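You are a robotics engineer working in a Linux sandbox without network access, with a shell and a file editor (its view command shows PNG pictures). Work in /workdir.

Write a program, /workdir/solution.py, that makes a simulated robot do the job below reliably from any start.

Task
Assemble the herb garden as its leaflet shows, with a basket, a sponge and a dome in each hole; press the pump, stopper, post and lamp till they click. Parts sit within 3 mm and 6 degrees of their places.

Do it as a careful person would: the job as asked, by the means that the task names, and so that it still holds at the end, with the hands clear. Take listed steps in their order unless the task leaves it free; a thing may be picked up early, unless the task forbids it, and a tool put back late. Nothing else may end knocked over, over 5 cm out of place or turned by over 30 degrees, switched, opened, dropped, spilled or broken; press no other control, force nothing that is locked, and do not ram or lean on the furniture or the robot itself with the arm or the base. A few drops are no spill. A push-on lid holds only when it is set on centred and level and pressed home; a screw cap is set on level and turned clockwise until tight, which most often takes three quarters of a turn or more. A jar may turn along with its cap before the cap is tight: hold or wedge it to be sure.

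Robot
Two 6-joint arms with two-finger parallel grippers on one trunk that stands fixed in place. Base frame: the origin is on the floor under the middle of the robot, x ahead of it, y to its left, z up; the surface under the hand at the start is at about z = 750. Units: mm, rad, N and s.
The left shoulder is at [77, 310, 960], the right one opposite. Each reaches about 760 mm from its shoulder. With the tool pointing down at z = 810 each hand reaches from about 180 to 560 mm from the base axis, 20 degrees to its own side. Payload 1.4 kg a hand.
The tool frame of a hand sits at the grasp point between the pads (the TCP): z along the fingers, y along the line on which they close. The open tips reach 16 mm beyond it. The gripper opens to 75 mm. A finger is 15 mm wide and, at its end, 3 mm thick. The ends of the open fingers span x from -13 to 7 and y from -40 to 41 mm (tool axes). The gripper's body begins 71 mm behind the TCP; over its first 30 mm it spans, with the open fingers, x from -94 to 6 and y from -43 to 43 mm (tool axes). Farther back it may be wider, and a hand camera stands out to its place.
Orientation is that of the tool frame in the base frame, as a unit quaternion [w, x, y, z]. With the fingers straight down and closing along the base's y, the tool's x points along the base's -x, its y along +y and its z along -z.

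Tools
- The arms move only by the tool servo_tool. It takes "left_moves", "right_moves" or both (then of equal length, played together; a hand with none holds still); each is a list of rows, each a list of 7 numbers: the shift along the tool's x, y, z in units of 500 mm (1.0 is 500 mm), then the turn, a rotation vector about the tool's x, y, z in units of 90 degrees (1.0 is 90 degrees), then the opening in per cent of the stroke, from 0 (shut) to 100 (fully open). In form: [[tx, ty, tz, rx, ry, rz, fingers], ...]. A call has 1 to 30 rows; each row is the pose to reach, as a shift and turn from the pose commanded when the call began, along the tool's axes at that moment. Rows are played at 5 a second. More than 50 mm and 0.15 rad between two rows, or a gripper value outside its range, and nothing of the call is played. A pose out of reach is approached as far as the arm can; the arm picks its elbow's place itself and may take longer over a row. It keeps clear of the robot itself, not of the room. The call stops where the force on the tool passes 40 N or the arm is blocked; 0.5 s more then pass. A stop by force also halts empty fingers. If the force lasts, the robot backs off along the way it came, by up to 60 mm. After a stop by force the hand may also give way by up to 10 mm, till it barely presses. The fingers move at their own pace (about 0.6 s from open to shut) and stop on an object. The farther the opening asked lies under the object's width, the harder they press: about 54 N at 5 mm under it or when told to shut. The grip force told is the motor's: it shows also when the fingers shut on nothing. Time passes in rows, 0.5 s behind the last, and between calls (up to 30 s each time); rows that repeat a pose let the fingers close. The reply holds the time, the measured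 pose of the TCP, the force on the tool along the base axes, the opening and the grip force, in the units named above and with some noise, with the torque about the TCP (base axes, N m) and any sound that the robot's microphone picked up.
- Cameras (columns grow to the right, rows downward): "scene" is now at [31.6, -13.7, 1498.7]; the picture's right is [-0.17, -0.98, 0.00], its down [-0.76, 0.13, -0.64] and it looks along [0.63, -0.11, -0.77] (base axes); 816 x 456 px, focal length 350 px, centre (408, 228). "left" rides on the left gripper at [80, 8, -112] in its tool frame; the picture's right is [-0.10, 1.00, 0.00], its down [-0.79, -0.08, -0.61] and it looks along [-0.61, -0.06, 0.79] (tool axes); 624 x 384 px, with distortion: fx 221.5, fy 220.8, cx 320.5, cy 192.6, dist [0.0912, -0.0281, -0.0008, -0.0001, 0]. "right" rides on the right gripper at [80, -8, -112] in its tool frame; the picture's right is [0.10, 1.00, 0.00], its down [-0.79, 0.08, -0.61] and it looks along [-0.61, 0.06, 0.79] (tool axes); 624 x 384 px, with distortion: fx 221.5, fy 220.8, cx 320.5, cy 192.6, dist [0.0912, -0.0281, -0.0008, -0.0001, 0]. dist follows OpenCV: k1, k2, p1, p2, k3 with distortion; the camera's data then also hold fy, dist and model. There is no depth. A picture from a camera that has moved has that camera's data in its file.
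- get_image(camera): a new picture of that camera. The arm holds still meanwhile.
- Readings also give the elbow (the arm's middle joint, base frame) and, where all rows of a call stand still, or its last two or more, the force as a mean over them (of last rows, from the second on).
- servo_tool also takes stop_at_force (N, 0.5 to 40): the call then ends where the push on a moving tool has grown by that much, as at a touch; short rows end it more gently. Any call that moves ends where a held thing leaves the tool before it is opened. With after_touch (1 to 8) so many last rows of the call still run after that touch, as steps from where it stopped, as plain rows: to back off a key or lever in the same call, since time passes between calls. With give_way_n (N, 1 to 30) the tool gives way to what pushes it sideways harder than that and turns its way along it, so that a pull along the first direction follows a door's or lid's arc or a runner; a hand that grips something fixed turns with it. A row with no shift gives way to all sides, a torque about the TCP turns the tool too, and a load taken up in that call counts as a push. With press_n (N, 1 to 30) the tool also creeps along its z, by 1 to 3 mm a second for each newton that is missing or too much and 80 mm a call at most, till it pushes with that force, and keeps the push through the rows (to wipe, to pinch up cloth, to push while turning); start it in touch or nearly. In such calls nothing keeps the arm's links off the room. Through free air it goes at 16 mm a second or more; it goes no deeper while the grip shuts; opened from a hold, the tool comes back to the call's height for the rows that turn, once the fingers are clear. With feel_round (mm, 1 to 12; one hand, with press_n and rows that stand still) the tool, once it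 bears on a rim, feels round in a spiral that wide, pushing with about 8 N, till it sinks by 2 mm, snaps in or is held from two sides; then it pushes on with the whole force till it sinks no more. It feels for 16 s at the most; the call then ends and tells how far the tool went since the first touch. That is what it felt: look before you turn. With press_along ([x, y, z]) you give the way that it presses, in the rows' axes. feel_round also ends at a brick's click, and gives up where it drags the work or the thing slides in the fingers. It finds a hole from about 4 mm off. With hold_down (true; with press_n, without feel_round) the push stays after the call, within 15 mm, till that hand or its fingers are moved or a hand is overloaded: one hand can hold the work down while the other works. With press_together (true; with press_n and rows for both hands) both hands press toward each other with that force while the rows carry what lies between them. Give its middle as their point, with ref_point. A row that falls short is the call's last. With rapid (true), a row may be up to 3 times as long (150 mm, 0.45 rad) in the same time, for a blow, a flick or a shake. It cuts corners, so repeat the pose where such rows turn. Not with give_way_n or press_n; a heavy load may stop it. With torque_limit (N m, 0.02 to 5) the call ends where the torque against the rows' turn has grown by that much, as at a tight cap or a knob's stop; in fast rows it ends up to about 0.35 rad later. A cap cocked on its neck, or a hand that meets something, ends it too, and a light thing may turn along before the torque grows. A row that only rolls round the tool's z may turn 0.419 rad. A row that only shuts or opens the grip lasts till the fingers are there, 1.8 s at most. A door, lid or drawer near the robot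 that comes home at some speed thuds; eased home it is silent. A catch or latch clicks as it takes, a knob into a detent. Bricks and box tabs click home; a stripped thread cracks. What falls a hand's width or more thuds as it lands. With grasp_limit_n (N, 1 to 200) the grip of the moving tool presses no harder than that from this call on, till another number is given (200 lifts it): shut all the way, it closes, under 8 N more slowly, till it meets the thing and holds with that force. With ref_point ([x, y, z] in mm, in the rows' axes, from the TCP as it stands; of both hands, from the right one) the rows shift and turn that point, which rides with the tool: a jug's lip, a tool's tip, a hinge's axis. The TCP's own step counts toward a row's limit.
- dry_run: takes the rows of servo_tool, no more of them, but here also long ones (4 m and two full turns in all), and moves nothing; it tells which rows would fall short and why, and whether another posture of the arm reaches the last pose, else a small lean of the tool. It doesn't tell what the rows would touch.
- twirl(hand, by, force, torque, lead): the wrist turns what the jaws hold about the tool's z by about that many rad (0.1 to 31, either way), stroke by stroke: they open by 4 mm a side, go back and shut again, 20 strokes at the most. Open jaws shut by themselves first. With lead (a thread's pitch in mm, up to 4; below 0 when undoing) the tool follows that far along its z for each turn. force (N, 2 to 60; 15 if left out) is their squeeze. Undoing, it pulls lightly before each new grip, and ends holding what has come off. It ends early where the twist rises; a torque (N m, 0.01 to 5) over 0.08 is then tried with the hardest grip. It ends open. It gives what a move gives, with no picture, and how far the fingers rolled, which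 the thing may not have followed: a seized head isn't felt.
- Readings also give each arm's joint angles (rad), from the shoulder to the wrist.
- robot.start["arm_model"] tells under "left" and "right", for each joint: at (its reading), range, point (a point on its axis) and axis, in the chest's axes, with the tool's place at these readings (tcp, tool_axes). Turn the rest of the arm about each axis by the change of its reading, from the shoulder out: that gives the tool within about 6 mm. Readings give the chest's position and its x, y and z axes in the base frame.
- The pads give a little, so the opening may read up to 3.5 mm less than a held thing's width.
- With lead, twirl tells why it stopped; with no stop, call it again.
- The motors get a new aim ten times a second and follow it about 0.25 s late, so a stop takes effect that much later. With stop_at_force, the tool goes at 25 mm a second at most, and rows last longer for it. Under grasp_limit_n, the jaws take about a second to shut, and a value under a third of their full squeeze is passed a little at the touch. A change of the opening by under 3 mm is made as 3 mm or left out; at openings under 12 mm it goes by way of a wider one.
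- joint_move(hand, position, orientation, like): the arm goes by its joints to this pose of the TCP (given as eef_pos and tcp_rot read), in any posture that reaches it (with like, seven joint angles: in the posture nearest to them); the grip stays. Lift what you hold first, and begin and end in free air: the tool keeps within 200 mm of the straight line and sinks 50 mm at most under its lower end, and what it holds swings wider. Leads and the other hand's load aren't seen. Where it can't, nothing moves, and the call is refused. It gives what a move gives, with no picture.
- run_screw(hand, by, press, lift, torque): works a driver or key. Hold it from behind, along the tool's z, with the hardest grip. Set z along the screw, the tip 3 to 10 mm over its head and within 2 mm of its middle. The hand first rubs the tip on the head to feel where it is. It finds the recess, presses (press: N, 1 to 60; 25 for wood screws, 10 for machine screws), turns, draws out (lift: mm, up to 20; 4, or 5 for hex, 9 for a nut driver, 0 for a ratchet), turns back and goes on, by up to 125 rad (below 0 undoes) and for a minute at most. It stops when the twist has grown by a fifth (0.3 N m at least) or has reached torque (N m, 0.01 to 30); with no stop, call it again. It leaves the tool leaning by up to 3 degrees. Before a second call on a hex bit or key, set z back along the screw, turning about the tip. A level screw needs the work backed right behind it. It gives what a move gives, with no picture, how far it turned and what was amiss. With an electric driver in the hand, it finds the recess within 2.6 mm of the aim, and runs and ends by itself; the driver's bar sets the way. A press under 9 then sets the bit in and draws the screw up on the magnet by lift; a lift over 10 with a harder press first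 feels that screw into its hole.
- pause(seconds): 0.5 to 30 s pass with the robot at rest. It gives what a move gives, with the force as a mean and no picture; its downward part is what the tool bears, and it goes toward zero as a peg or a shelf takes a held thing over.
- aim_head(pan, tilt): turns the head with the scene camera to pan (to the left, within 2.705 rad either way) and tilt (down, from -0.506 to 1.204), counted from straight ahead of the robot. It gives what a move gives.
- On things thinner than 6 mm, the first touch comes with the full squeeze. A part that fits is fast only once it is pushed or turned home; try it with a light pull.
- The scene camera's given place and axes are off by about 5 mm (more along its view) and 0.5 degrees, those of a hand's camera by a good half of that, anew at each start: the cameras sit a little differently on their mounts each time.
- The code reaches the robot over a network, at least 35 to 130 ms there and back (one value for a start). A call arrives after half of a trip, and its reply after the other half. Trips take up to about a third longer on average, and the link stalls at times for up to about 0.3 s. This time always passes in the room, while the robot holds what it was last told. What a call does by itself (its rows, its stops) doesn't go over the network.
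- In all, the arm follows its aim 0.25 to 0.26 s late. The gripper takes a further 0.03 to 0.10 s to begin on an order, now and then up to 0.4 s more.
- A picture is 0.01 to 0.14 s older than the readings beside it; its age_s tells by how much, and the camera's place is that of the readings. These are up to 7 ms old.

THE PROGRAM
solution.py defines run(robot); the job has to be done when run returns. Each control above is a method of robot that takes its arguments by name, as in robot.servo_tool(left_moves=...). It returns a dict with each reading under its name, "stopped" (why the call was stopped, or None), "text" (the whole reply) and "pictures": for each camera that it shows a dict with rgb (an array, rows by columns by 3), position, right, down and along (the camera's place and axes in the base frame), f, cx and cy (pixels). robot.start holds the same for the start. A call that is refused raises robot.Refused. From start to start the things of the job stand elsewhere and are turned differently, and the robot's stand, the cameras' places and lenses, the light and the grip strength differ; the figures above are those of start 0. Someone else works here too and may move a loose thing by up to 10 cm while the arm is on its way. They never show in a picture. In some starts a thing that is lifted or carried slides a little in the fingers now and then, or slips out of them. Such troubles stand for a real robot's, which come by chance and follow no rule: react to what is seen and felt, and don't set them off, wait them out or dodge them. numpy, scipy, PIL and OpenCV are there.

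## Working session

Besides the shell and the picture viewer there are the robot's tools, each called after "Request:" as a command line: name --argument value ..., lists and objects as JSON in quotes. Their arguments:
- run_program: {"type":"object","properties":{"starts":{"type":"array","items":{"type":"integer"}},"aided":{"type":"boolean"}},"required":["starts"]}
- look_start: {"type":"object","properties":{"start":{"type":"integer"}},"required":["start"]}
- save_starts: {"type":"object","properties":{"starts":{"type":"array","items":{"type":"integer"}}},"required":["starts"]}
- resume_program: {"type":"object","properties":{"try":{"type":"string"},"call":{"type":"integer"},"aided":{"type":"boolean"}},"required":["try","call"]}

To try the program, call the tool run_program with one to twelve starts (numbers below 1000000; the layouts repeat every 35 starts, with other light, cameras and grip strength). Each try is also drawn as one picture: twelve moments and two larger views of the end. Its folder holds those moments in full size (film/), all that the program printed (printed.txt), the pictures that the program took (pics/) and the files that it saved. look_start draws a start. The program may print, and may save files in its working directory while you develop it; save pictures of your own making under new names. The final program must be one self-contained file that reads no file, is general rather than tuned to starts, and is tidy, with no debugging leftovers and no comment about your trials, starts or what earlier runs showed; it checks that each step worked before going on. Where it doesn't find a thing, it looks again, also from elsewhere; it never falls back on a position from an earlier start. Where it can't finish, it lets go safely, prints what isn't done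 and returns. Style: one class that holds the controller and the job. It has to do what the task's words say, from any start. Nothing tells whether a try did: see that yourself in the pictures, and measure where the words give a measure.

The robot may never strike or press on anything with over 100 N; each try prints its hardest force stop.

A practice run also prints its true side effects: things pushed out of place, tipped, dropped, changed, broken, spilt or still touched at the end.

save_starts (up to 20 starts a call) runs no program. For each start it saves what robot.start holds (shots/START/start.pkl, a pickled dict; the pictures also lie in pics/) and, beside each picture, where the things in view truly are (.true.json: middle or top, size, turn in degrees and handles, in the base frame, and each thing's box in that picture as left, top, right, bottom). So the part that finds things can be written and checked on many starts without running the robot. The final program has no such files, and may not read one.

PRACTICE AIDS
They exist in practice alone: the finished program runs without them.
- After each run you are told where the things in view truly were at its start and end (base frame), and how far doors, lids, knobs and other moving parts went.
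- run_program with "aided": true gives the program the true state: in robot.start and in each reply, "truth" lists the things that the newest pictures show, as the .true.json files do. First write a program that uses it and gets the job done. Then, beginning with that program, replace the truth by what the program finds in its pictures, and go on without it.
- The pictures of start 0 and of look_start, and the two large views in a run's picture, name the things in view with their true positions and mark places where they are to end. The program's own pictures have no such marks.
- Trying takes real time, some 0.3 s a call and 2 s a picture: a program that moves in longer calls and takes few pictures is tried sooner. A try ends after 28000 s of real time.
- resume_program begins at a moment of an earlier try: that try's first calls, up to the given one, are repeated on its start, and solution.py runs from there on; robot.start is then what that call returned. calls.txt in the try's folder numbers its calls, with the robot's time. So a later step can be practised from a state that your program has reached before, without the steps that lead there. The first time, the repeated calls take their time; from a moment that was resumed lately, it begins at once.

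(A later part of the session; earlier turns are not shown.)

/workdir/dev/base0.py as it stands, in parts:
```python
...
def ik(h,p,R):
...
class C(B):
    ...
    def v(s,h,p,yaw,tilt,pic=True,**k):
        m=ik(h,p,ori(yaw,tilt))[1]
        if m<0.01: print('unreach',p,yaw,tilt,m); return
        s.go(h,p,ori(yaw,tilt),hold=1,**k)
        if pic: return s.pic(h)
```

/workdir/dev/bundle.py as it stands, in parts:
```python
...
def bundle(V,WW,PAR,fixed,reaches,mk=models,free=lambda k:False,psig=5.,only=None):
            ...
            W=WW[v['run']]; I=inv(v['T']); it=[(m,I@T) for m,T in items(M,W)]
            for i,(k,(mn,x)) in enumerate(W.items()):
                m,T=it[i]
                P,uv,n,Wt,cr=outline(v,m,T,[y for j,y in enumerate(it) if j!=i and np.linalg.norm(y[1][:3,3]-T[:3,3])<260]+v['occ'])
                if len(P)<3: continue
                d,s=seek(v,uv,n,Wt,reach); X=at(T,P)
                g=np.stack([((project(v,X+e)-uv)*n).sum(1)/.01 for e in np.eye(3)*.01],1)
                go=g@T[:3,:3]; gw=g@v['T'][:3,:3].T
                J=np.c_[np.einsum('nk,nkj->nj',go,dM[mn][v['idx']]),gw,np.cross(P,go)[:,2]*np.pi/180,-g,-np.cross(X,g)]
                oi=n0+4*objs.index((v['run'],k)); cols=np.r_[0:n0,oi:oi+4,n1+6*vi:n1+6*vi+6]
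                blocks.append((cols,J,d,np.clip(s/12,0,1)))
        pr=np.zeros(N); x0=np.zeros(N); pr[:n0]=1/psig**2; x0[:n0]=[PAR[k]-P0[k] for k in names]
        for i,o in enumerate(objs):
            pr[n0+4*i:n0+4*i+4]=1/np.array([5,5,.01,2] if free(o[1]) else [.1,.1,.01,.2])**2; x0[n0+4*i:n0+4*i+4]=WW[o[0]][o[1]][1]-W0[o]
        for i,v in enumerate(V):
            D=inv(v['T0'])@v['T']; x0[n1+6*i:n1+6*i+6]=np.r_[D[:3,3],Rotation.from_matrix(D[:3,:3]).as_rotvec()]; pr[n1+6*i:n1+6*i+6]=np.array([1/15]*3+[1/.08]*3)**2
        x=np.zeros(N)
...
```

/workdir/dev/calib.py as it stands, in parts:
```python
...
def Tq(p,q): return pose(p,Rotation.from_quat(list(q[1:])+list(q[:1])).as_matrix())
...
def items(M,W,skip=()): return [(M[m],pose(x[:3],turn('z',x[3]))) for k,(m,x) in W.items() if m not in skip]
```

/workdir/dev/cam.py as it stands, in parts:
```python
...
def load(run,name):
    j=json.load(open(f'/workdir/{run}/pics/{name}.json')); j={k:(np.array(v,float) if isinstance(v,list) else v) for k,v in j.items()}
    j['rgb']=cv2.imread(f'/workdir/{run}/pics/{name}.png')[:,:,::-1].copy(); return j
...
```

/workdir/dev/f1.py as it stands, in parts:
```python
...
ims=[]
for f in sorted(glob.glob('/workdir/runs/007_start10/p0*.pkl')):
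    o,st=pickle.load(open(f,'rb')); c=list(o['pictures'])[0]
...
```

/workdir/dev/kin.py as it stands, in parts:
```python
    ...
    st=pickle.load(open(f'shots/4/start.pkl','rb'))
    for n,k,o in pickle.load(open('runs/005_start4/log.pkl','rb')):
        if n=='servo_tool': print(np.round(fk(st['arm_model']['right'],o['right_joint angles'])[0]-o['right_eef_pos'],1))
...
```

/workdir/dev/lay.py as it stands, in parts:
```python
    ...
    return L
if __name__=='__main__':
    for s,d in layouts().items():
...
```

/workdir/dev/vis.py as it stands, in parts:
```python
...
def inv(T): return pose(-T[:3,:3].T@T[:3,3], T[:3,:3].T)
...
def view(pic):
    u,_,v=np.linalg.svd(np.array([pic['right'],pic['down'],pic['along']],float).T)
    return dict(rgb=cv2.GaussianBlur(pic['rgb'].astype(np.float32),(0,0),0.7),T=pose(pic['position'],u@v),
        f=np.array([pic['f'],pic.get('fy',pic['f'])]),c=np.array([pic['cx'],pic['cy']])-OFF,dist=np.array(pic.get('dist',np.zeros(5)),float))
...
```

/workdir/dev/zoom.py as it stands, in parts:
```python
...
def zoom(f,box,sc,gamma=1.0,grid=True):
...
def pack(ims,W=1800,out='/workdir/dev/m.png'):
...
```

```bash
cd /workdir/dev; cat > m1.py <<'E'
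from calib import *
from base0 import fk,ik
np.set_printoptions(precision=5)
for s in range(6):
    st=pickle.load(open(f'/workdir/shots/{s}/start.pkl','rb'))
    for h in('left','right'):
        p=st['pictures'][h]; v=view(p); T=Tq(st[h+'_eef_pos'],st[h+'_tcp_rot']); M=inv(T)@v['T']
        q=np.delete(st[h+'_joint angles'],2)
        print(s,h,M[:3,3].round(2),Rotation.from_matrix(M[:3,:3]).as_rotvec().round(4),(ik(h,T[:3,3],T[:3,:3])[0]-q).round(4),st['chest position'] if 'chest position' in st else '')
print({k:v for k,v in p.items() if k!='rgb'}); print({k:v for k,v in st.items() if k not in('pictures','arm_model','text')})
log=pickle.load(open('/workdir/runs/008_start24/log.pkl','rb'))
for l in log:
    if l[0]=='servo_tool' and ('sound' in l[2]['text'] or l[2]['stopped']): print(l[2]); break
print(log[5][2])
E
python3 m1.py
```

```text
0 left [  80.15    8.05 -111.16] [-0.4972 -0.5458  1.6023] [ 0.0018  0.0001 -0.0004  0.001  -0.0003 -0.0002] [-0.2, 0.0, 959.9]
0 right [  79.91   -7.17 -110.74] [-0.5319 -0.4825  1.4178] [ 0.0005 -0.0008  0.0005  0.0004  0.0009 -0.0025] [-0.2, 0.0, 959.9]
1 left [  80.09    8.11 -111.38] [-0.4961 -0.5489  1.6035] [ 0.0002  0.0014 -0.0001 -0.0012 -0.0011  0.0002] [0.1, 0.1, 960.0]
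1 right [  79.01   -7.51 -109.95] [-0.5349 -0.4854  1.4168] [-0.0015  0.0009  0.      0.0005 -0.0001 -0.0015] [0.1, 0.1, 960.0]
2 left [  79.6     7.92 -111.4 ] [-0.4959 -0.5473  1.6005] [ 0.0016  0.0013  0.0002 -0.0011  0.0004  0.0006] [-0.2, -0.0, 960.0]
2 right [  79.96   -8.01 -110.89] [-0.532  -0.4826  1.4155] [-0.0002 -0.0015  0.0007 -0.0011 -0.0002 -0.0002] [-0.2, -0.0, 960.0]
3 left [  80.58    7.88 -110.92] [-0.4972 -0.5491  1.6025] [ 0.0017  0.0002 -0.0004 -0.      0.001   0.0006] [-0.2, -0.0, 960.1]
3 right [  80.28   -7.44 -110.57] [-0.5335 -0.4833  1.4181] [ 0.0008 -0.0008  0.0002  0.0001  0.0023 -0.0002] [-0.2, -0.0, 960.1]
4 left [  79.99    8.11 -111.65] [-0.498  -0.5464  1.6015] [ 0.0012  0.0003  0.0009 -0.0008 -0.0013  0.0002] [0.1, 0.0, 960.0]
4 right [  79.45   -7.56 -110.84] [-0.536  -0.4825  1.4164] [ 0.0006 -0.0009  0.0017 -0.0003  0.0017  0.0006] [0.1, 0.0, 960.0]
5 left [  80.33    7.78 -111.33] [-0.4959 -0.5501  1.6024] [ 0.0017 -0.0002  0.0005  0.001  -0.0001  0.0007] [-0.2, 0.1, 959.9]
5 right [  80.45   -7.97 -110.83] [-0.5345 -0.4859  1.415 ] [ 0.0003  0.0006 -0.0012  0.0024 -0.0002  0.0012] [-0.2, 0.1, 959.9]
{'position': array([ 175.9, -102.1, 1113.7]), 'right': array([-0.0913,  0.9958,  0.0003]), 'down': array([0.7801, 0.0714, 0.6217]), 'along': array([ 0.619 ,  0.057 , -0.7833]), 'f': 221.5, 'cx': 320.5, 'cy': 192.6, 'fy': 220.8, 'dist': array([ 0.0912, -0.0281, -0.0008, -0.0001,  0.    ]), 'model': 'radial', 'age_s': 0.096}
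{'stopped': None, 'time_s': 0.0, 'left_eef_pos': [258.3, 473.3, 1003.8], 'left_tcp_rot': [0.002, -0.002, 1.0, 0.007], 'left_force': [-0.4, 0.2, 0.0], 'left_moment': [0.03, 0.0, 0.0], 'left_opening': 74.9, 'left_finger_force': 0.0, 'left_joint angles': [-0.618, 0.091, 0.0, 1.635, 1.403, 1.58, -0.613], 'left_elbow': [96.0, 325.1, 1223.0], 'right_eef_pos': [257.5, -94.4, 1003.7], 'right_tcp_rot': [0.005, 0.003, 1.0, 0.001], 'right_force': [-0.5, -0.2, -0.2], 'right_moment': [0.0, -0.02, -0.01], 'right_opening': 74.9, 'right_finger_force': 0.1, 'right_joint angles': [0.707, 0.166, 0.0, 1.55, 1.415, 1.576, 0.712], 'right_elbow': [108.2, -259.0, 1220.0], 'chest position': [-0.2, 0.1, 959.9], 'chest axes': [[1.0, 0.0, 0.0], [0.0, 1.0, 0.0], [0.0, 0.0, 1.0]], 'head pan, tilt': [-0.002, 0.991]}
{'stopped': None, 'text': "time_s: 7.4\nleft_eef_pos: [273.5, 444.0, 1002.3]\nleft_tcp_rot: [-0.002, -0.001, 1.0, 0.004]\nleft_force: [0.0, 0.1, 0.2]\nleft_mean force: [0.17, -0.59, 0.17]\nleft_moment: [-0.02, 0.01, 0.03]\nleft_opening: 75.0\nleft_finger_force: 0.1\nleft_joint angles: [-0.504, 0.089, 0.0, 1.646, 1.407, 1.58, -0.503]\nleft_elbow: [97.8, 321.1, 1223.1]\nright_eef_pos: [493.1, -149.9, 828.5]\nright_tcp_rot: [0.094, -0.001, 0.996, 0.009]\nright_force: [2.5, 0.6, 2.0]\nright_mean force: [1.9, 0.38, 1.88]\nright_moment: [0.03, 0.32, 0.0]\nright_opening: 35.8\nright_finger_force: 55.9\nright_joint angles: [0.319, 0.817, 0.0, 1.267, 0.873, 1.613, 0.314]\nright_elbow: [262.2, -233.0, 1141.0]\nright joints allow a turn about the tool's z of: [1.745, -2.443]\nchest position: [0.1, 0.1, 960.1]\nchest axes: [[1.0, 0.0, 0.0], [0.0, 1.0, 0.0], [0.0, 0.0, 1.0]]\nhead pan, tilt: [-0.201, 1.114]", 'time_s': 7.4, 'left_eef_pos': [273.5, 444.0, 1002.3], 'left_tcp_rot': [-0.002, -0.001, 1.0, 0.004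], 'left_force': [0.0, 0.1, 0.2], 'left_mean force': [0.17, -0.59, 0.17], 'left_moment': [-0.02, 0.01, 0.03], 'left_opening': 75.0, 'left_finger_force': 0.1, 'left_joint angles': [-0.504, 0.089, 0.0, 1.646, 1.407, 1.58, -0.503], 'left_elbow': [97.8, 321.1, 1223.1], 'right_eef_pos': [493.1, -149.9, 828.5], 'right_tcp_rot': [0.094, -0.001, 0.996, 0.009], 'right_force': [2.5, 0.6, 2.0], 'right_mean force': [1.9, 0.38, 1.88], 'right_moment': [0.03, 0.32, 0.0], 'right_opening': 35.8, 'right_finger_force': 55.9, 'right_joint angles': [0.319, 0.817, 0.0, 1.267, 0.873, 1.613, 0.314], 'right_elbow': [262.2, -233.0, 1141.0], "right joints allow a turn about the tool's z of": [1.745, -2.443], 'chest position': [0.1, 0.1, 960.1], 'chest axes': [[1.0, 0.0, 0.0], [0.0, 1.0, 0.0], [0.0, 0.0, 1.0]], 'head pan, tilt': [-0.201, 1.114], 'truth': [{'name': 'garden tank', 'centre': [423.0, -154.0, 798.0], 'size': [240.0, 165.0, 97.0], 'yaw': -91.0, 'tilt': 0, 'foot_top_z': [750.0, 847.0]}, {'name': 'planting deck', 'centre': [298.0, -445.0, 787.0], 'size': [230.0, 125.0, 27.0], 'yaw': -90.0, 'tilt': 0, 'foot_top_z': [774.0, 801.0]}, {'name': 'net basket', 'centre': [500.0, 271.0, 798.0], 'size': [40.0, 40.0, 48.0], 'yaw': -90.0, 'tilt': 0, 'foot_top_z': [774.0, 822.0]}, {'name': 'seed sponge', 'centre': [428.0, 271.0, 802.0], 'size': [27.0, 27.0, 55.0], 'yaw': -90.0, 'tilt': 0, 'foot_top_z': [774.0, 829.0]}, {'name': 'sprouting dome', 'centre': [352.0, 273.0, 792.0], 'size': [48.0, 48.0, 36.0], 'yaw': -90.0, 'tilt': 0, 'foot_top_z': [774.0, 809.0]}, {'name': 'net basket', 'centre': [500.0, 200.0, 798.0], 'size': [40.0, 40.0, 48.0], 'yaw': -90.0, 'tilt': 0, 'foot_top_z': [774.0, 822.0]}, {'name': 'seed sponge', 'centre': [428.0, 200.0, 802.0], 'size': [27.0, 27.0, 55.0], 'yaw': -90.0, 'tilt':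 0, 'foot_top_z': [774.0, 829.0]}, {'name': 'sprouting dome', 'centre': [352.0, 201.0, 792.0], 'size': [48.0, 48.0, 36.0], 'yaw': -90.0, 'tilt': 0, 'foot_top_z': [774.0, 809.0]}, {'name': 'net basket', 'centre': [500.0, 129.0, 798.0], 'size': [40.0, 40.0, 48.0], 'yaw': -90.0, 'tilt': 0, 'foot_top_z': [774.0, 822.0]}, {'name': 'seed sponge', 'centre': [428.0, 129.0, 802.0], 'size': [27.0, 27.0, 55.0], 'yaw': -90.0, 'tilt': 0, 'foot_top_z': [774.0, 829.0]}, {'name': 'sprouting dome', 'centre': [352.0, 129.0, 792.0], 'size': [48.0, 48.0, 36.0], 'yaw': -90.0, 'tilt': 0, 'foot_top_z': [774.0, 809.0]}, {'name': 'net basket', 'centre': [500.0, 58.0, 798.0], 'size': [40.0, 40.0, 48.0], 'yaw': -90.0, 'tilt': 0, 'foot_top_z': [774.0, 822.0]}, {'name': 'seed sponge', 'centre': [428.0, 58.0, 802.0], 'size': [27.0, 27.0, 55.0], 'yaw': -90.0, 'tilt': 0, 'foot_top_z': [774.0, 829.0]}, {'name': 'sprouting dome', 'centre': [352.0, 56.0, 792.0], 'size': [48.0, 48.0, 36.0], 'yaw': -90.0, 'tilt': 0, 'foot_top_z': [774.0, 809.0]}, {'name': 'water pump', 'centre': [270.0, 95.0, 795.0], 'size': [42.0, 32.0, 42.0], 'yaw': -90.0, 'tilt': 0, 'foot_top_z': [774.0, 816.0]}, {'name': 'filler stopper', 'centre': [270.0, 205.0, 784.0], 'size': [26.0, 26.0, 20.0], 'yaw': -90.0, 'tilt': 0, 'foot_top_z': [774.0, 794.0]}]}
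```

```bash
cd /workdir/dev; cat > z1.py <<'E'
import zoom
d='/workdir/runs/006_start24/pics/'
zoom.pack([zoom.zoom(d+'013_left.png',(80,30,470,230),4,0.7),zoom.zoom(d+'020_left.png',(20,0,480,140),4,0.5),zoom.zoom(d+'015_left.png',(90,60,460,240),4,0.5)],1900)
E
python3 z1.py
```

```text
(no output)
```

View /workdir/dev/m.png

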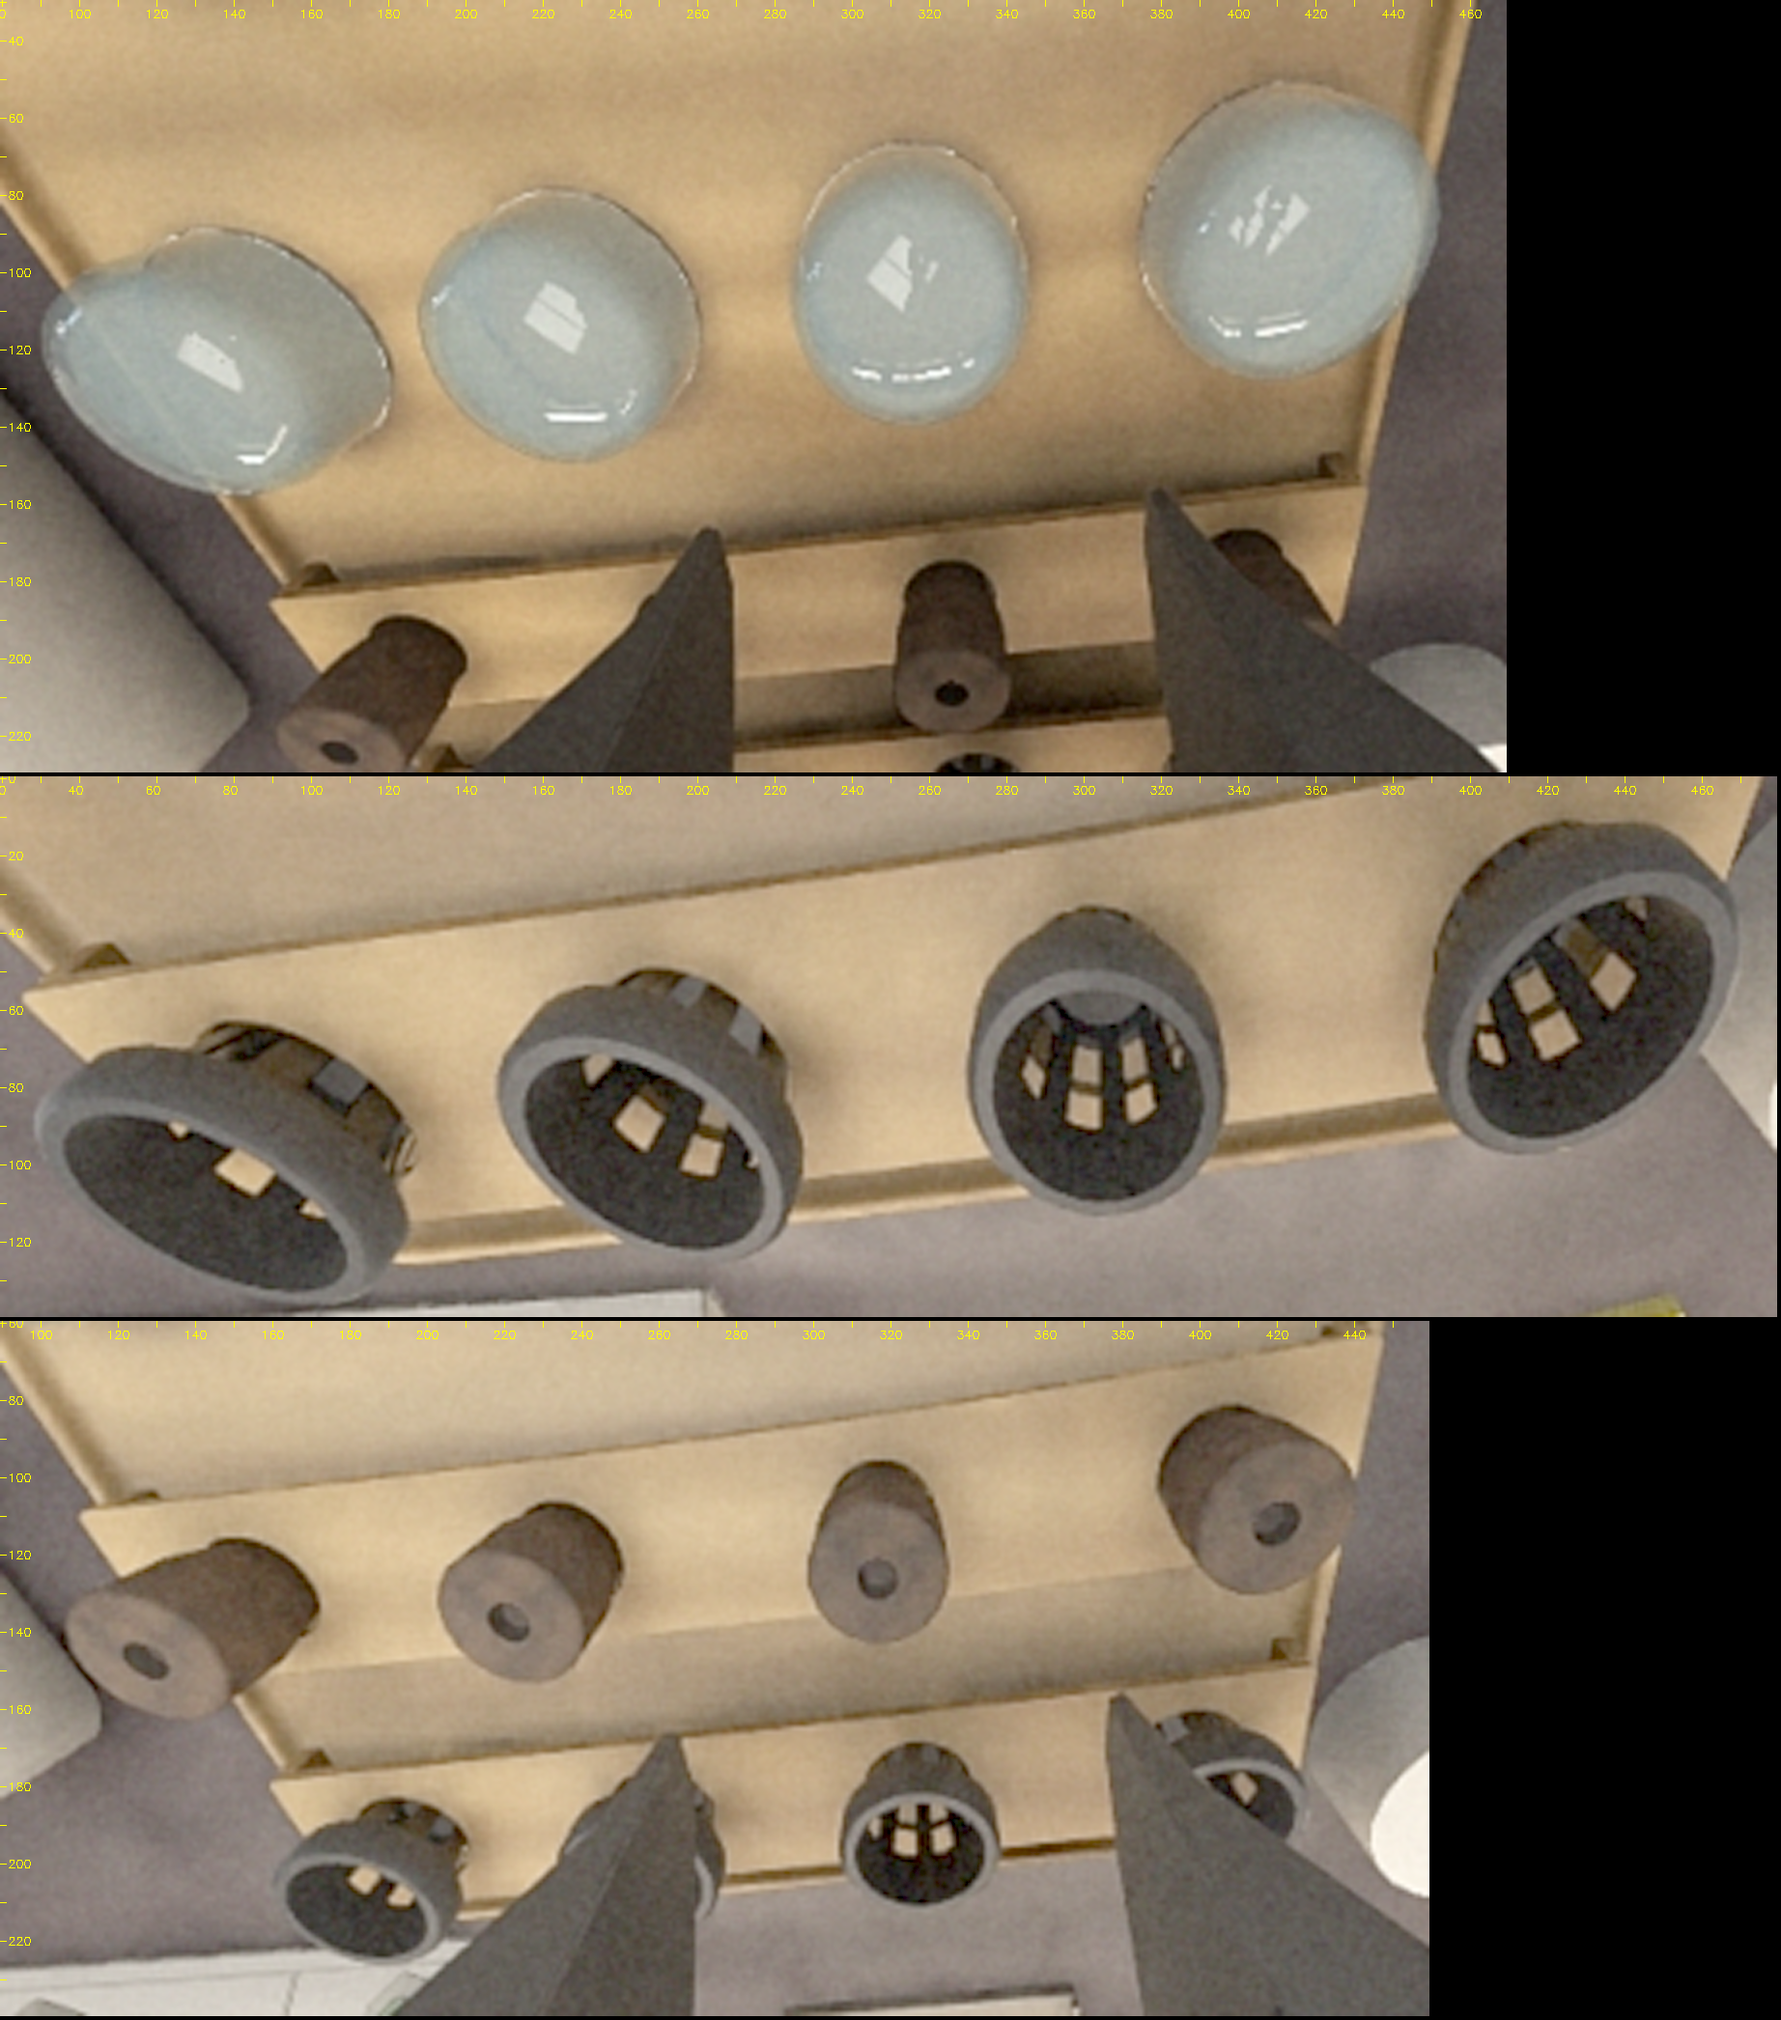

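```bash
mkdir -p /workdir/src; cd /workdir/src; cat > a_geometry.py <<'E'
"""Assembles the herb garden: pump, deck, stopper, baskets, sponges, domes, post and lamp.

Every part is known by its shape. Each picture is matched against these shapes, which tells at
once where the parts are, how a held part sits in the fingers and where the hand truly is.
Lengths are in mm; a pose is a 4 x 4 matrix in the base frame unless another frame is named.
"""
import itertools
from types import SimpleNamespace as Record

import cv2
import numpy as np
from scipy.spatial import ConvexHull
from scipy.spatial.transform import Rotation

# ---------------------------------------------------------------------------------- poses


def pose(place=(0, 0, 0), axes=np.eye(3)):
    T = np.eye(4)
    T[:3, :3], T[:3, 3] = axes, place
    return T


def shift(x=0.0, y=0.0, z=0.0):
    return pose((x, y, z))


def turn(axis, angle):
    """Pose turned about the x, y or z axis by an angle in rad."""
    i, j = {'x': (1, 2), 'y': (2, 0), 'z': (0, 1)}[axis]
    T = np.eye(4)
    T[i, i] = T[j, j] = np.cos(angle)
    T[j, i], T[i, j] = np.sin(angle), -np.sin(angle)
    return T


def spin(degrees):
    return turn('z', np.radians(degrees))


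def inv(T):
    return pose(-T[:3, :3].T @ T[:3, 3], T[:3, :3].T)


def apply(T, points):
    return np.asarray(points, float) @ T[:3, :3].T + T[:3, 3]


def unit(v):
    return v / np.maximum(np.linalg.norm(v, axis=-1, keepdims=True), 1e-9)


def from_twist(x):
    return pose(x[:3], Rotation.from_rotvec(x[3:6]).as_matrix())


def to_twist(T):
    return np.r_[T[:3, 3], Rotation.from_matrix(T[:3, :3]).as_rotvec()]


def heading(T):
    """Direction of a pose's x axis seen from above, in degrees."""
    return np.degrees(np.arctan2(T[1, 0], T[0, 0]))


def wrap(degrees):
    return (degrees + 180) % 360 - 180


def distance(A, B):
    return np.linalg.norm(A[:3, 3] - B[:3, 3])


def tool(yaw, tilt):
    """Fingers down, leaning outward by tilt toward the direction yaw (degrees)."""
    return spin(yaw) @ turn('y', np.pi - np.radians(tilt))


E
cat > b_shapes.py <<'E'
# --------------------------------------------------------------------------------- shapes

WHITE, BLACK, GREEN, BLUE, BROWN, CLEAR, WOOD, STEEL, LIT = range(9)
# Log brightness, log red/green and log blue/green of each material, and their spreads.
# LIT stands for the brighter, upward side of a crease within one material.
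TONE = np.array([[5.3, .05, -.07], [3.5, .04, -.04], [4.5, -.45, -.52], [4.7, -.36, .33],
                 [3.7, .27, -.3], [5.0, -.05, -.03], [5.0, .24, -.43], [4.7, .06, -.08], [7, 0, 0]])
SPREAD = np.array([[.4, .1, .12], [.65, .13, .16], [.6, .22, .25], [.6, .22, .25], [.55, .13, .17],
                   [.45, .17, .17], [.45, .11, .13], [.5, .15, .18], [.5, 99, 99]])


def circle(radius, z, x=0.0, y=0.0):
    angle = np.arange(36) * 2 * np.pi / 36
    return np.c_[x + radius * np.cos(angle), y + radius * np.sin(angle), np.full(36, float(z))]


def oblong(width, depth, z, x=0.0, y=0.0, corner=0.0):
    points = []
    for k, (a, b) in enumerate(((1, 1), (-1, 1), (-1, -1), (1, -1))):
        for angle in (np.linspace(0, 1, 6 if corner else 1) + k) * np.pi / 2:
            points.append((x + a * (width / 2 - corner) + corner * np.cos(angle),
                           y + b * (depth / 2 - corner) + corner * np.sin(angle), z))
    return np.array(points, float)


def hull(points):
    """Planes of the convex body round the points."""
    return np.unique(ConvexHull(np.reshape(points, (-1, 3))).equations.round(4), axis=0)


def loft(rings, material, rims=None, sides=True, hole=False, crease=False, solid=True, step=3.0):
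    """Edges and body of the surface through rings listed from the bottom up.

    An edge point holds its place, direction, the normals of its two faces, whether it shows as
    a crease, and its material. Of the rings, only those in rims give edges.
    """
    A = np.array(rings)
    B = np.roll(A, -1, 1)
    walls = unit(np.cross(B[:-1] - A[:-1] + B[1:] - A[1:], A[1:] - A[:-1] + B[1:] - B[:-1]))
    up = np.zeros_like(A[:1]) + (0, 0, 1)
    faces = np.concatenate([-up, -walls if hole else walls, up])
    lines = [(A[i], B[i], faces[i], faces[i + 1], crease and i == len(A) - 1)
             for i in (range(len(A)) if rims is None else rims)]
    if sides and not hole:
        lines += [(A[i], A[i + 1], np.roll(wall, 1, 0), wall, False) for i, wall in enumerate(walls)]
    edges = []
    for *line, creased in lines:
        for a, b, one, other in zip(*line):
            count = max(1, int(np.linalg.norm(b - a) / step + 0.53))
            edges += [np.r_[a + (k + .5) / count * (b - a), unit(b - a), one, other, creased, material]
                      for k in range(count)]
    thinned = A[:, ::3] if A.shape[1] > 24 else A
    return Record(edges=np.reshape(edges, (-1, 14)), hulls=[hull(thinned)] if solid and not hole else [])


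def block(width, depth, low, high, material, x=0.0, y=0.0, corner=0.0, **options):
    return loft([oblong(width, depth, z, x, y, corner) for z in (low, high)], material, **options)


def lathe(profile, material, x=0.0, y=0.0, **options):
    return loft([circle(radius, z, x, y) for radius, z in profile], material, **options)


def frame(width, depth, wall, low, high):
    """Four walls that hide things and can be hit, but give no edges."""
    plain = dict(material=WHITE, rims=(), sides=False)
    return join(*[part for side in (-.5, .5) for part in (
        block(width - wall, wall, low, high, y=side * (depth - wall), **plain),
        block(wall, depth - wall, low, high, x=side * (width - wall), **plain))])


def join(*parts):
    edges = np.vstack([part.edges for part in parts])
    return Record(edges=edges, hulls=[h for part in parts for h in part.hulls],
                  radius=np.linalg.norm(edges[:, :3], axis=1).max(initial=0))


E
cat > c_camera.py <<'E'
# ------------------------------------------------------------------------------- pictures


def tone(rgb):
    log = np.log(rgb + 8)
    return np.stack([log.mean(-1), log[..., 0] - log[..., 1], log[..., 2] - log[..., 1]], -1)


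def unlike(rgb, material):
    """How far colours lie from a material's, in units of its spread."""
    return np.linalg.norm((tone(rgb) - TONE[material]) / SPREAD[material], axis=-1)


def read_picture(picture):
    u, _, v = np.linalg.svd(np.array([picture['right'], picture['down'], picture['along']], float).T)
    told = pose(picture['position'], u @ v)
    return Record(rgb=cv2.GaussianBlur(picture['rgb'].astype(np.float32), (0, 0), 0.7), told=told, T=told,
                  focal=np.array([picture['f'], picture.get('fy', picture['f'])]),
                  centre=np.array([picture['cx'], picture['cy']]), dist=picture.get('dist', np.zeros(5)))


def project(view, points):
    """Pixels of points given in the camera's frame."""
    depth = np.maximum(points[..., 2], 1)
    x, y = points[..., 0] / depth, points[..., 1] / depth
    k1, k2, p1, p2, k3 = view.dist
    r = np.minimum(x * x + y * y, 3.0)
    gain = 1 + r * (k1 + r * (k2 + r * k3))
    return np.stack([x * gain + 2 * p1 * x * y + p2 * (r + 2 * x * x),
                     y * gain + p1 * (r + 2 * y * y) + 2 * p2 * x * y], -1) * view.focal + view.centre


def in_picture(view, pixels):
    return ((pixels > 4) & (pixels < np.array(view.rgb.shape[1::-1]) - 5)).all(-1)


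def sample(image, pixels):
    grid = pixels.reshape(-1, pixels.shape[-2], 2).astype(np.float32)
    values = cv2.remap(image, grid, None, cv2.INTER_LINEAR, borderMode=cv2.BORDER_REPLICATE)
    return values.reshape(*pixels.shape[:-1], -1)


def hidden(points, eye, hulls, margin):
    """Which points lie behind one of the convex bodies, grown by the margin."""
    covered = np.zeros(len(points), bool)
    for planes in hulls:
        along = (points - eye) @ planes[:, :3].T + 1e-9
        cut = (margin - planes[:, :3] @ eye - planes[:, 3]) / along
        covered |= np.where(along < 0, cut, 0).max(1, initial=0) < np.where(along > 0, cut, 1).min(1, initial=1)
    return covered


def outline(view, shape, T, covers=()):
    """Edge points that show of a shape at T, with the covers (shape, pose) in the way.

    Poses are in the camera's frame. The normals are in pixels and point into the material.
    """
    edges, eye = shape.edges, inv(T)[:3, 3]
    sight = unit(eye - edges[:, :3])
    one, other = (edges[:, 6:9] * sight).sum(1), (edges[:, 9:12] * sight).sum(1)
    creased = (edges[:, 12] > 0) & (one > .15) & (other > .15)
    index = np.flatnonzero(creased | ((one > 0) != (other > 0)))
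    seen = apply(T, edges[index, :3])
    index = index[(seen[:, 2] > 20) & in_picture(view, project(view, seen))]
    index = index[~hidden(edges[index, :3], eye, shape.hulls, -0.4)]
    for cover, place in covers:
        if len(index):
            back = inv(place)
            index = index[~hidden(apply(back @ T, edges[index, :3]), back[:3, 3], cover.hulls, 0.8)]
    points, along, one, other = np.split(edges[index, :12], 4, 1)
    creased, bend = creased[index], (one * other).sum(1, keepdims=True)
    along = np.where(bend > .8, unit(np.cross(one + other, sight[index])), along)
    inward = np.where(creased[:, None], other * bend - one, -one - other)
    pixels = project(view, apply(T, points))
    normals = unit(project(view, apply(T, points + .1 * along)) - pixels)[:, ::-1] * (-1, 1)
    normals *= np.sign(((project(view, apply(T, points + .1 * inward)) - pixels) * normals).sum(1))[:, None]
    return Record(index=index, points=points, pixels=pixels, normals=normals,
                  material=np.where(creased, LIT, edges[index, 13]).astype(int))


def find_edges(view, line, reach):
    """For each outline point the offset (pixels) to the fitting edge nearby, and its weight."""
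    steps = np.arange(-reach - 1.5, reach + 1.6, .5)
    across = line.pixels[:, None] + steps[:, None] * line.normals[:, None]
    along = (line.normals[:, ::-1] * (-1, 1))[:, None]
    colour = sum(sample(view.rgb, across + k * along) for k in (-1, 0, 1)) / 3
    far = unlike(colour, line.material[:, None])
    contrast = np.linalg.norm(colour[:, 4:] - colour[:, :-4], axis=-1)
    before, middle, after = contrast[:, :-2], contrast[:, 1:-1], contrast[:, 2:]
    weight = np.clip((middle - 5) / 20, 0, 1) * np.clip((far[:, :-6] - far[:, 6:]) / .2, 0, 1)
    weight *= (middle >= before) & (middle > after)
    best = np.arange(len(weight)), (weight * middle ** .3 * np.exp(-.5 * (steps[3:-3] / reach) ** 2)).argmax(1)
    curve = np.minimum(before[best] - 2 * middle[best] + after[best], -1e-6)
    return np.clip(steps[3:-3][best[1]] + .25 * (before[best] - after[best]) / curve, -reach, reach), weight[best]


def agreement(view, line, pixels, gap):
    """How well the outline would fit at each set of pixels, from 0 to 1."""
    inner, outer = sample(view.rgb, pixels + gap * line.normals), sample(view.rgb, pixels - gap * line.normals)
    near, far = unlike(inner, line.material), unlike(outer, line.material)
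    alike = np.where(line.material == LIT, .5, 1 / (1 + (near / 2) ** 4))
    return (alike * np.tanh(np.maximum(far - near, 0)) * in_picture(view, pixels)).mean(-1)


def slopes(view, line, T):
    """Pixels that each outline point moves along its normal per twist of the shape, and of the camera."""
    seen = apply(T, line.points)
    pull = np.stack([((project(view, seen + step) - line.pixels) * line.normals).sum(1)
                     for step in .01 * np.eye(3)], 1) / .01
    own = pull @ T[:3, :3]
    return np.c_[own, np.cross(line.points, own)], -np.c_[pull, np.cross(seen, pull)]


E
cd /workdir/dev; cat > lib.py <<'E'
import glob,pickle,os,sys
sys.path.insert(0,'/workdir/dev')
for f in sorted(glob.glob('/workdir/src/[a-y]_*.py')): exec(compile(open(f).read(),f,'exec'))
np.set_printoptions(suppress=True,linewidth=170,precision=2)
def canvas(v,sc=2,g=.7):
    im=cv2.resize(np.clip(v.rgb,0,255).astype(np.uint8)[:,:,::-1],None,fx=sc,fy=sc,interpolation=cv2.INTER_CUBIC)
    return (255*(im/255.)**g).astype(np.uint8)
def dots(im,uv,sc,col=(0,0,255),r=8):
    for u in uv: cv2.circle(im,tuple(np.round(((u+.5)*sc-.5)*8).astype(int)),r,col,-1,cv2.LINE_AA,3)
def shape_fit(build,P,obs,reaches,psig=5.,fixed=()):
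    """obs: list of (view, [(key of shape, T in camera, covers fn or list, group id)]); groups get 6dof twists (left-multiplied in camera if 'cam' else own) with priors"""
    pass
E
cat > fin.py <<'E'
from lib import *
import zoom
MOUNT={'left':from_twist(np.array([80,7.9,-111.1,-.4968,-.548,1.602])),'right':from_twist(np.array([80,-7.9,-111.1,-.534,-.484,1.4165]))}
Z=(-45,-25,-3,10,16)
def finger(p,side):
    rings=[]
    for i,z in enumerate(Z):
        xb,t,xf=p[f'b{i}'],p[f't{i}'],p[f'f{i}']
        rings.append(oblong(xf-xb,t,z,(xf+xb)/2,side*t/2))
    return join(loft(rings,BLACK,rims=(4,),step=2,solid=False))
P=dict(b0=-58,b1=-40,b2=-22,b3=-10,b4=-5,t0=20,t1=14,t2=6,t3=4,t4=3,f0=6,f1=6,f2=6,f3=6,f4=6)
def fitall(obs,P,E,fixed,reaches):
    names=[k for k in P if k not in fixed]; P0=dict(P); keys=list(E); n0=len(names); N=n0+6*len(keys)
    for reach in reaches:
        S={s:finger(P,s) for s in(-1,1)}; D={}
        for s in S:
            D[s]=np.zeros((len(S[s].edges),3,n0))
            for j,k in enumerate(names):
                e=finger({**P,k:P[k]+1e-4},s).edges
                if len(e)==len(S[s].edges): D[s][:,:,j]=(e[:,:3]-S[s].edges[:,:3])/1e-4
        B=[]
        for v,h,op,key in obs:
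            for s in S:
                T=inv(MOUNT[h]@E[key])@shift(y=s*op/2); l=outline(v,S[s],T)
                d,w=find_edges(v,l,reach); a,b=slopes(v,l,T); i=n0+6*keys.index(key)
                B.append((np.r_[0:n0,i:i+6],np.c_[np.einsum('nk,nkj->nj',a[:,:3],D[s][l.index]),b],d,w*(l.pixels[:,1]<262)))
        pr=np.r_[np.full(n0,1/8**2),np.tile([1/4]*3+[1/.004]*3,len(keys))**2]; x0=np.r_[[P[k]-P0[k] for k in names],np.ravel([to_twist(E[k]) for k in keys])]; x=np.zeros(N)
        for it in range(5):
            H=np.diag(pr); g=-pr*x0; ss=sw=0
            for c,J,d,w0 in B:
                r=d-J@x[c]; w=w0/(1+(r/(reach/3))**2)**2; H[np.ix_(c,c)]+=J.T@(J*w[:,None]); g[c]+=J.T@(w*d); ss+=w@r**2; sw+=w.sum()
            x=np.linalg.solve(H,g)
        for j,k in enumerate(names): P[k]+=x[j]
        for i,k in enumerate(keys): E[k]=E[k]@from_twist(x[n0+6*i:n0+6*i+6])
    print('rms',np.sqrt(ss/sw),{k:round(float(v),1) for k,v in P.items()})
obs=[];E={}
for run in('007_start10','006_start24','005_start4'):
  for f in sorted(glob.glob(f'/workdir/runs/{run}/p0*.pkl')):
    o,st=pickle.load(open(f,'rb')); c=list(o['pictures'])[0]
    if c=='scene' or st[c+'_opening']<10: continue
    obs.append((read_picture(o['pictures'][c]),c,st[c+'_opening'],(run,c))); E[(run,c)]=np.eye(4)
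if __name__=='__main__':
    fitall(obs,P,E,('f0','f1','f2','f3','f4'),(10,8,6,4,3,2,2))
    fitall(obs,P,E,('f2',),(3,2,2,2))
    for k in E: print(k,(MOUNT[k[1]]@E[k])[:3,3]-MOUNT[k[1]][:3,3],np.degrees(to_twist(E[k])[3:]))
    ims=[]
    for v,h,op,key in [obs[i] for i in(4,8,33,36)]:
        im=canvas(v,3,.6)
        for s in(-1,1): dots(im,outline(v,finger(P,s),inv(MOUNT[h]@E[key])@shift(y=s*op/2)).pixels,3)
        ims.append(im[420:900,480:1410])
    zoom.pack(ims,1900); pickle.dump((P,E),open('fin.pkl','wb'))
E
python3 fin.py
```

```text
rms 0.2322466961564415 {'b0': -44.7, 'b1': -34.4, 'b2': -20.8, 'b3': -10.5, 'b4': -5.0, 't0': 22.1, 't1': 13.5, 't2': 5.9, 't3': 4.0, 't4': 2.7, 'f0': 6.0, 'f1': 6.0, 'f2': 6.0, 'f3': 6.0, 'f4': 6.0}
rms 0.22276690581419795 {'b0': -41.0, 'b1': -31.8, 'b2': -18.2, 'b3': -8.0, 'b4': -2.3, 't0': 22.0, 't1': 12.2, 't2': 7.9, 't3': 3.5, 't4': 2.5, 'f0': 8.6, 'f1': 9.8, 'f2': 6.0, 'f3': 9.3, 'f4': 8.7}
('007_start10', 'right') [3.43 1.46 2.62] [ 0.15  0.22 -0.39]
('007_start10', 'left') [ 2.43  0.12 -2.49] [ 0.17  0.22 -0.06]
('006_start24', 'left') [ 3.6  -0.24 -3.79] [-0.15  0.01  0.07]
('006_start24', 'right') [0.48 4.22 2.39] [0.09 0.21 0.06]
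('005_start4', 'right') [2.29 0.41 0.39] [-0.26  0.1   0.03]
```

View /workdir/dev/m.png

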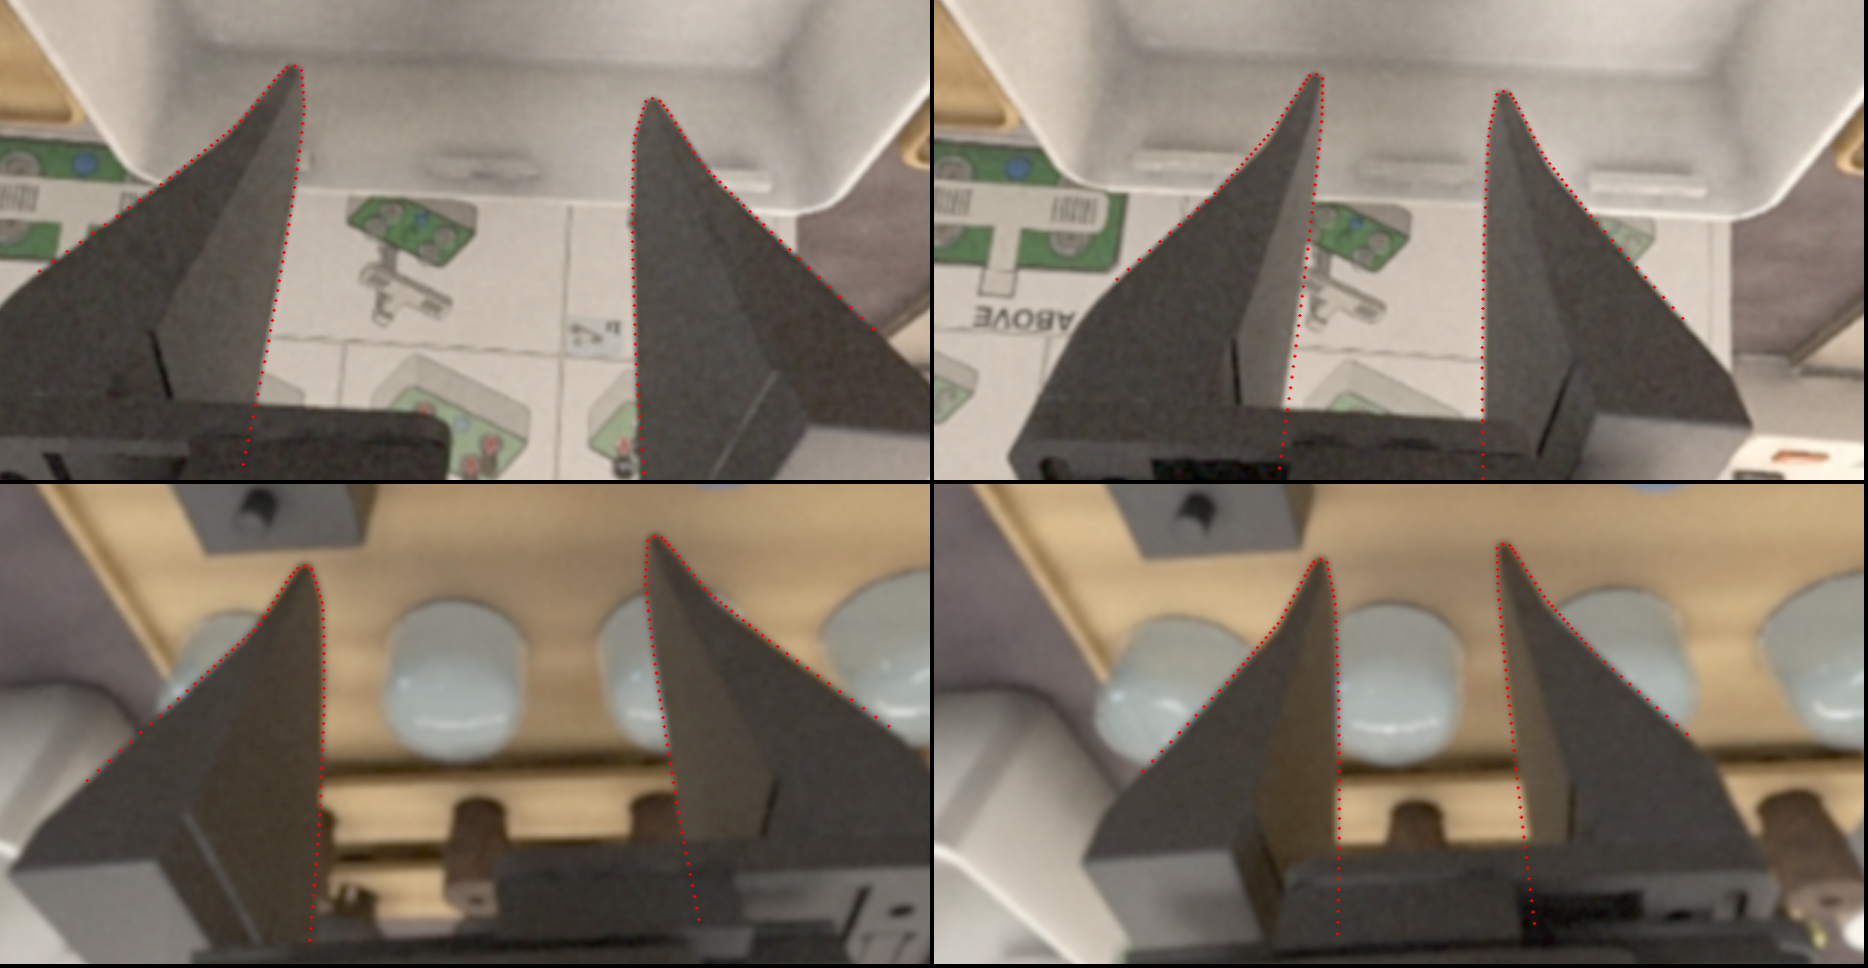

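```bash
cd /workdir/dev; cat > fin2.py <<'E'
from fin import *
P=dict(b0=-44.7,b1=-34.4,b2=-20.8,b3=-10.5,b4=-5.0,t0=22.1,t1=13.5,t2=5.9,t3=4.0,t4=2.7,f0=6,f1=6,f2=6,f3=6,f4=6)
obs=[];E={}
for s in range(35):
    st=pickle.load(open(f'/workdir/shots/{s}/start.pkl','rb'))
    for h in('left','right'): obs.append((read_picture(st['pictures'][h]),h,st[h+'_opening'],(s,h))); E[(s,h)]=np.eye(4)
fitall(obs,P,E,tuple(P),(12,10,8,6,4,3,2,2))
for h in('left','right'):
    D=np.array([(MOUNT[h]@E[k])[:3,3]-MOUNT[h][:3,3] for k in E if k[1]==h]); print(h,D.mean(0),np.median(D,0),D.std(0),np.abs(D).max(0))
E
python3 fin2.py
```

```text
rms 0.24564842311962418 {'b0': -44.7, 'b1': -34.4, 'b2': -20.8, 'b3': -10.5, 'b4': -5.0, 't0': 22.1, 't1': 13.5, 't2': 5.9, 't3': 4.0, 't4': 2.7, 'f0': 6.0, 'f1': 6.0, 'f2': 6.0, 'f3': 6.0, 'f4': 6.0}
left [-0.08  0.33  0.74] [-0.29  0.37  1.48] [2.4  1.47 2.71] [5.54 3.33 4.66]
right [0.29 0.62 0.57] [0.21 0.93 1.47] [2.36 1.95 2.56] [6.33 4.51 5.66]
```

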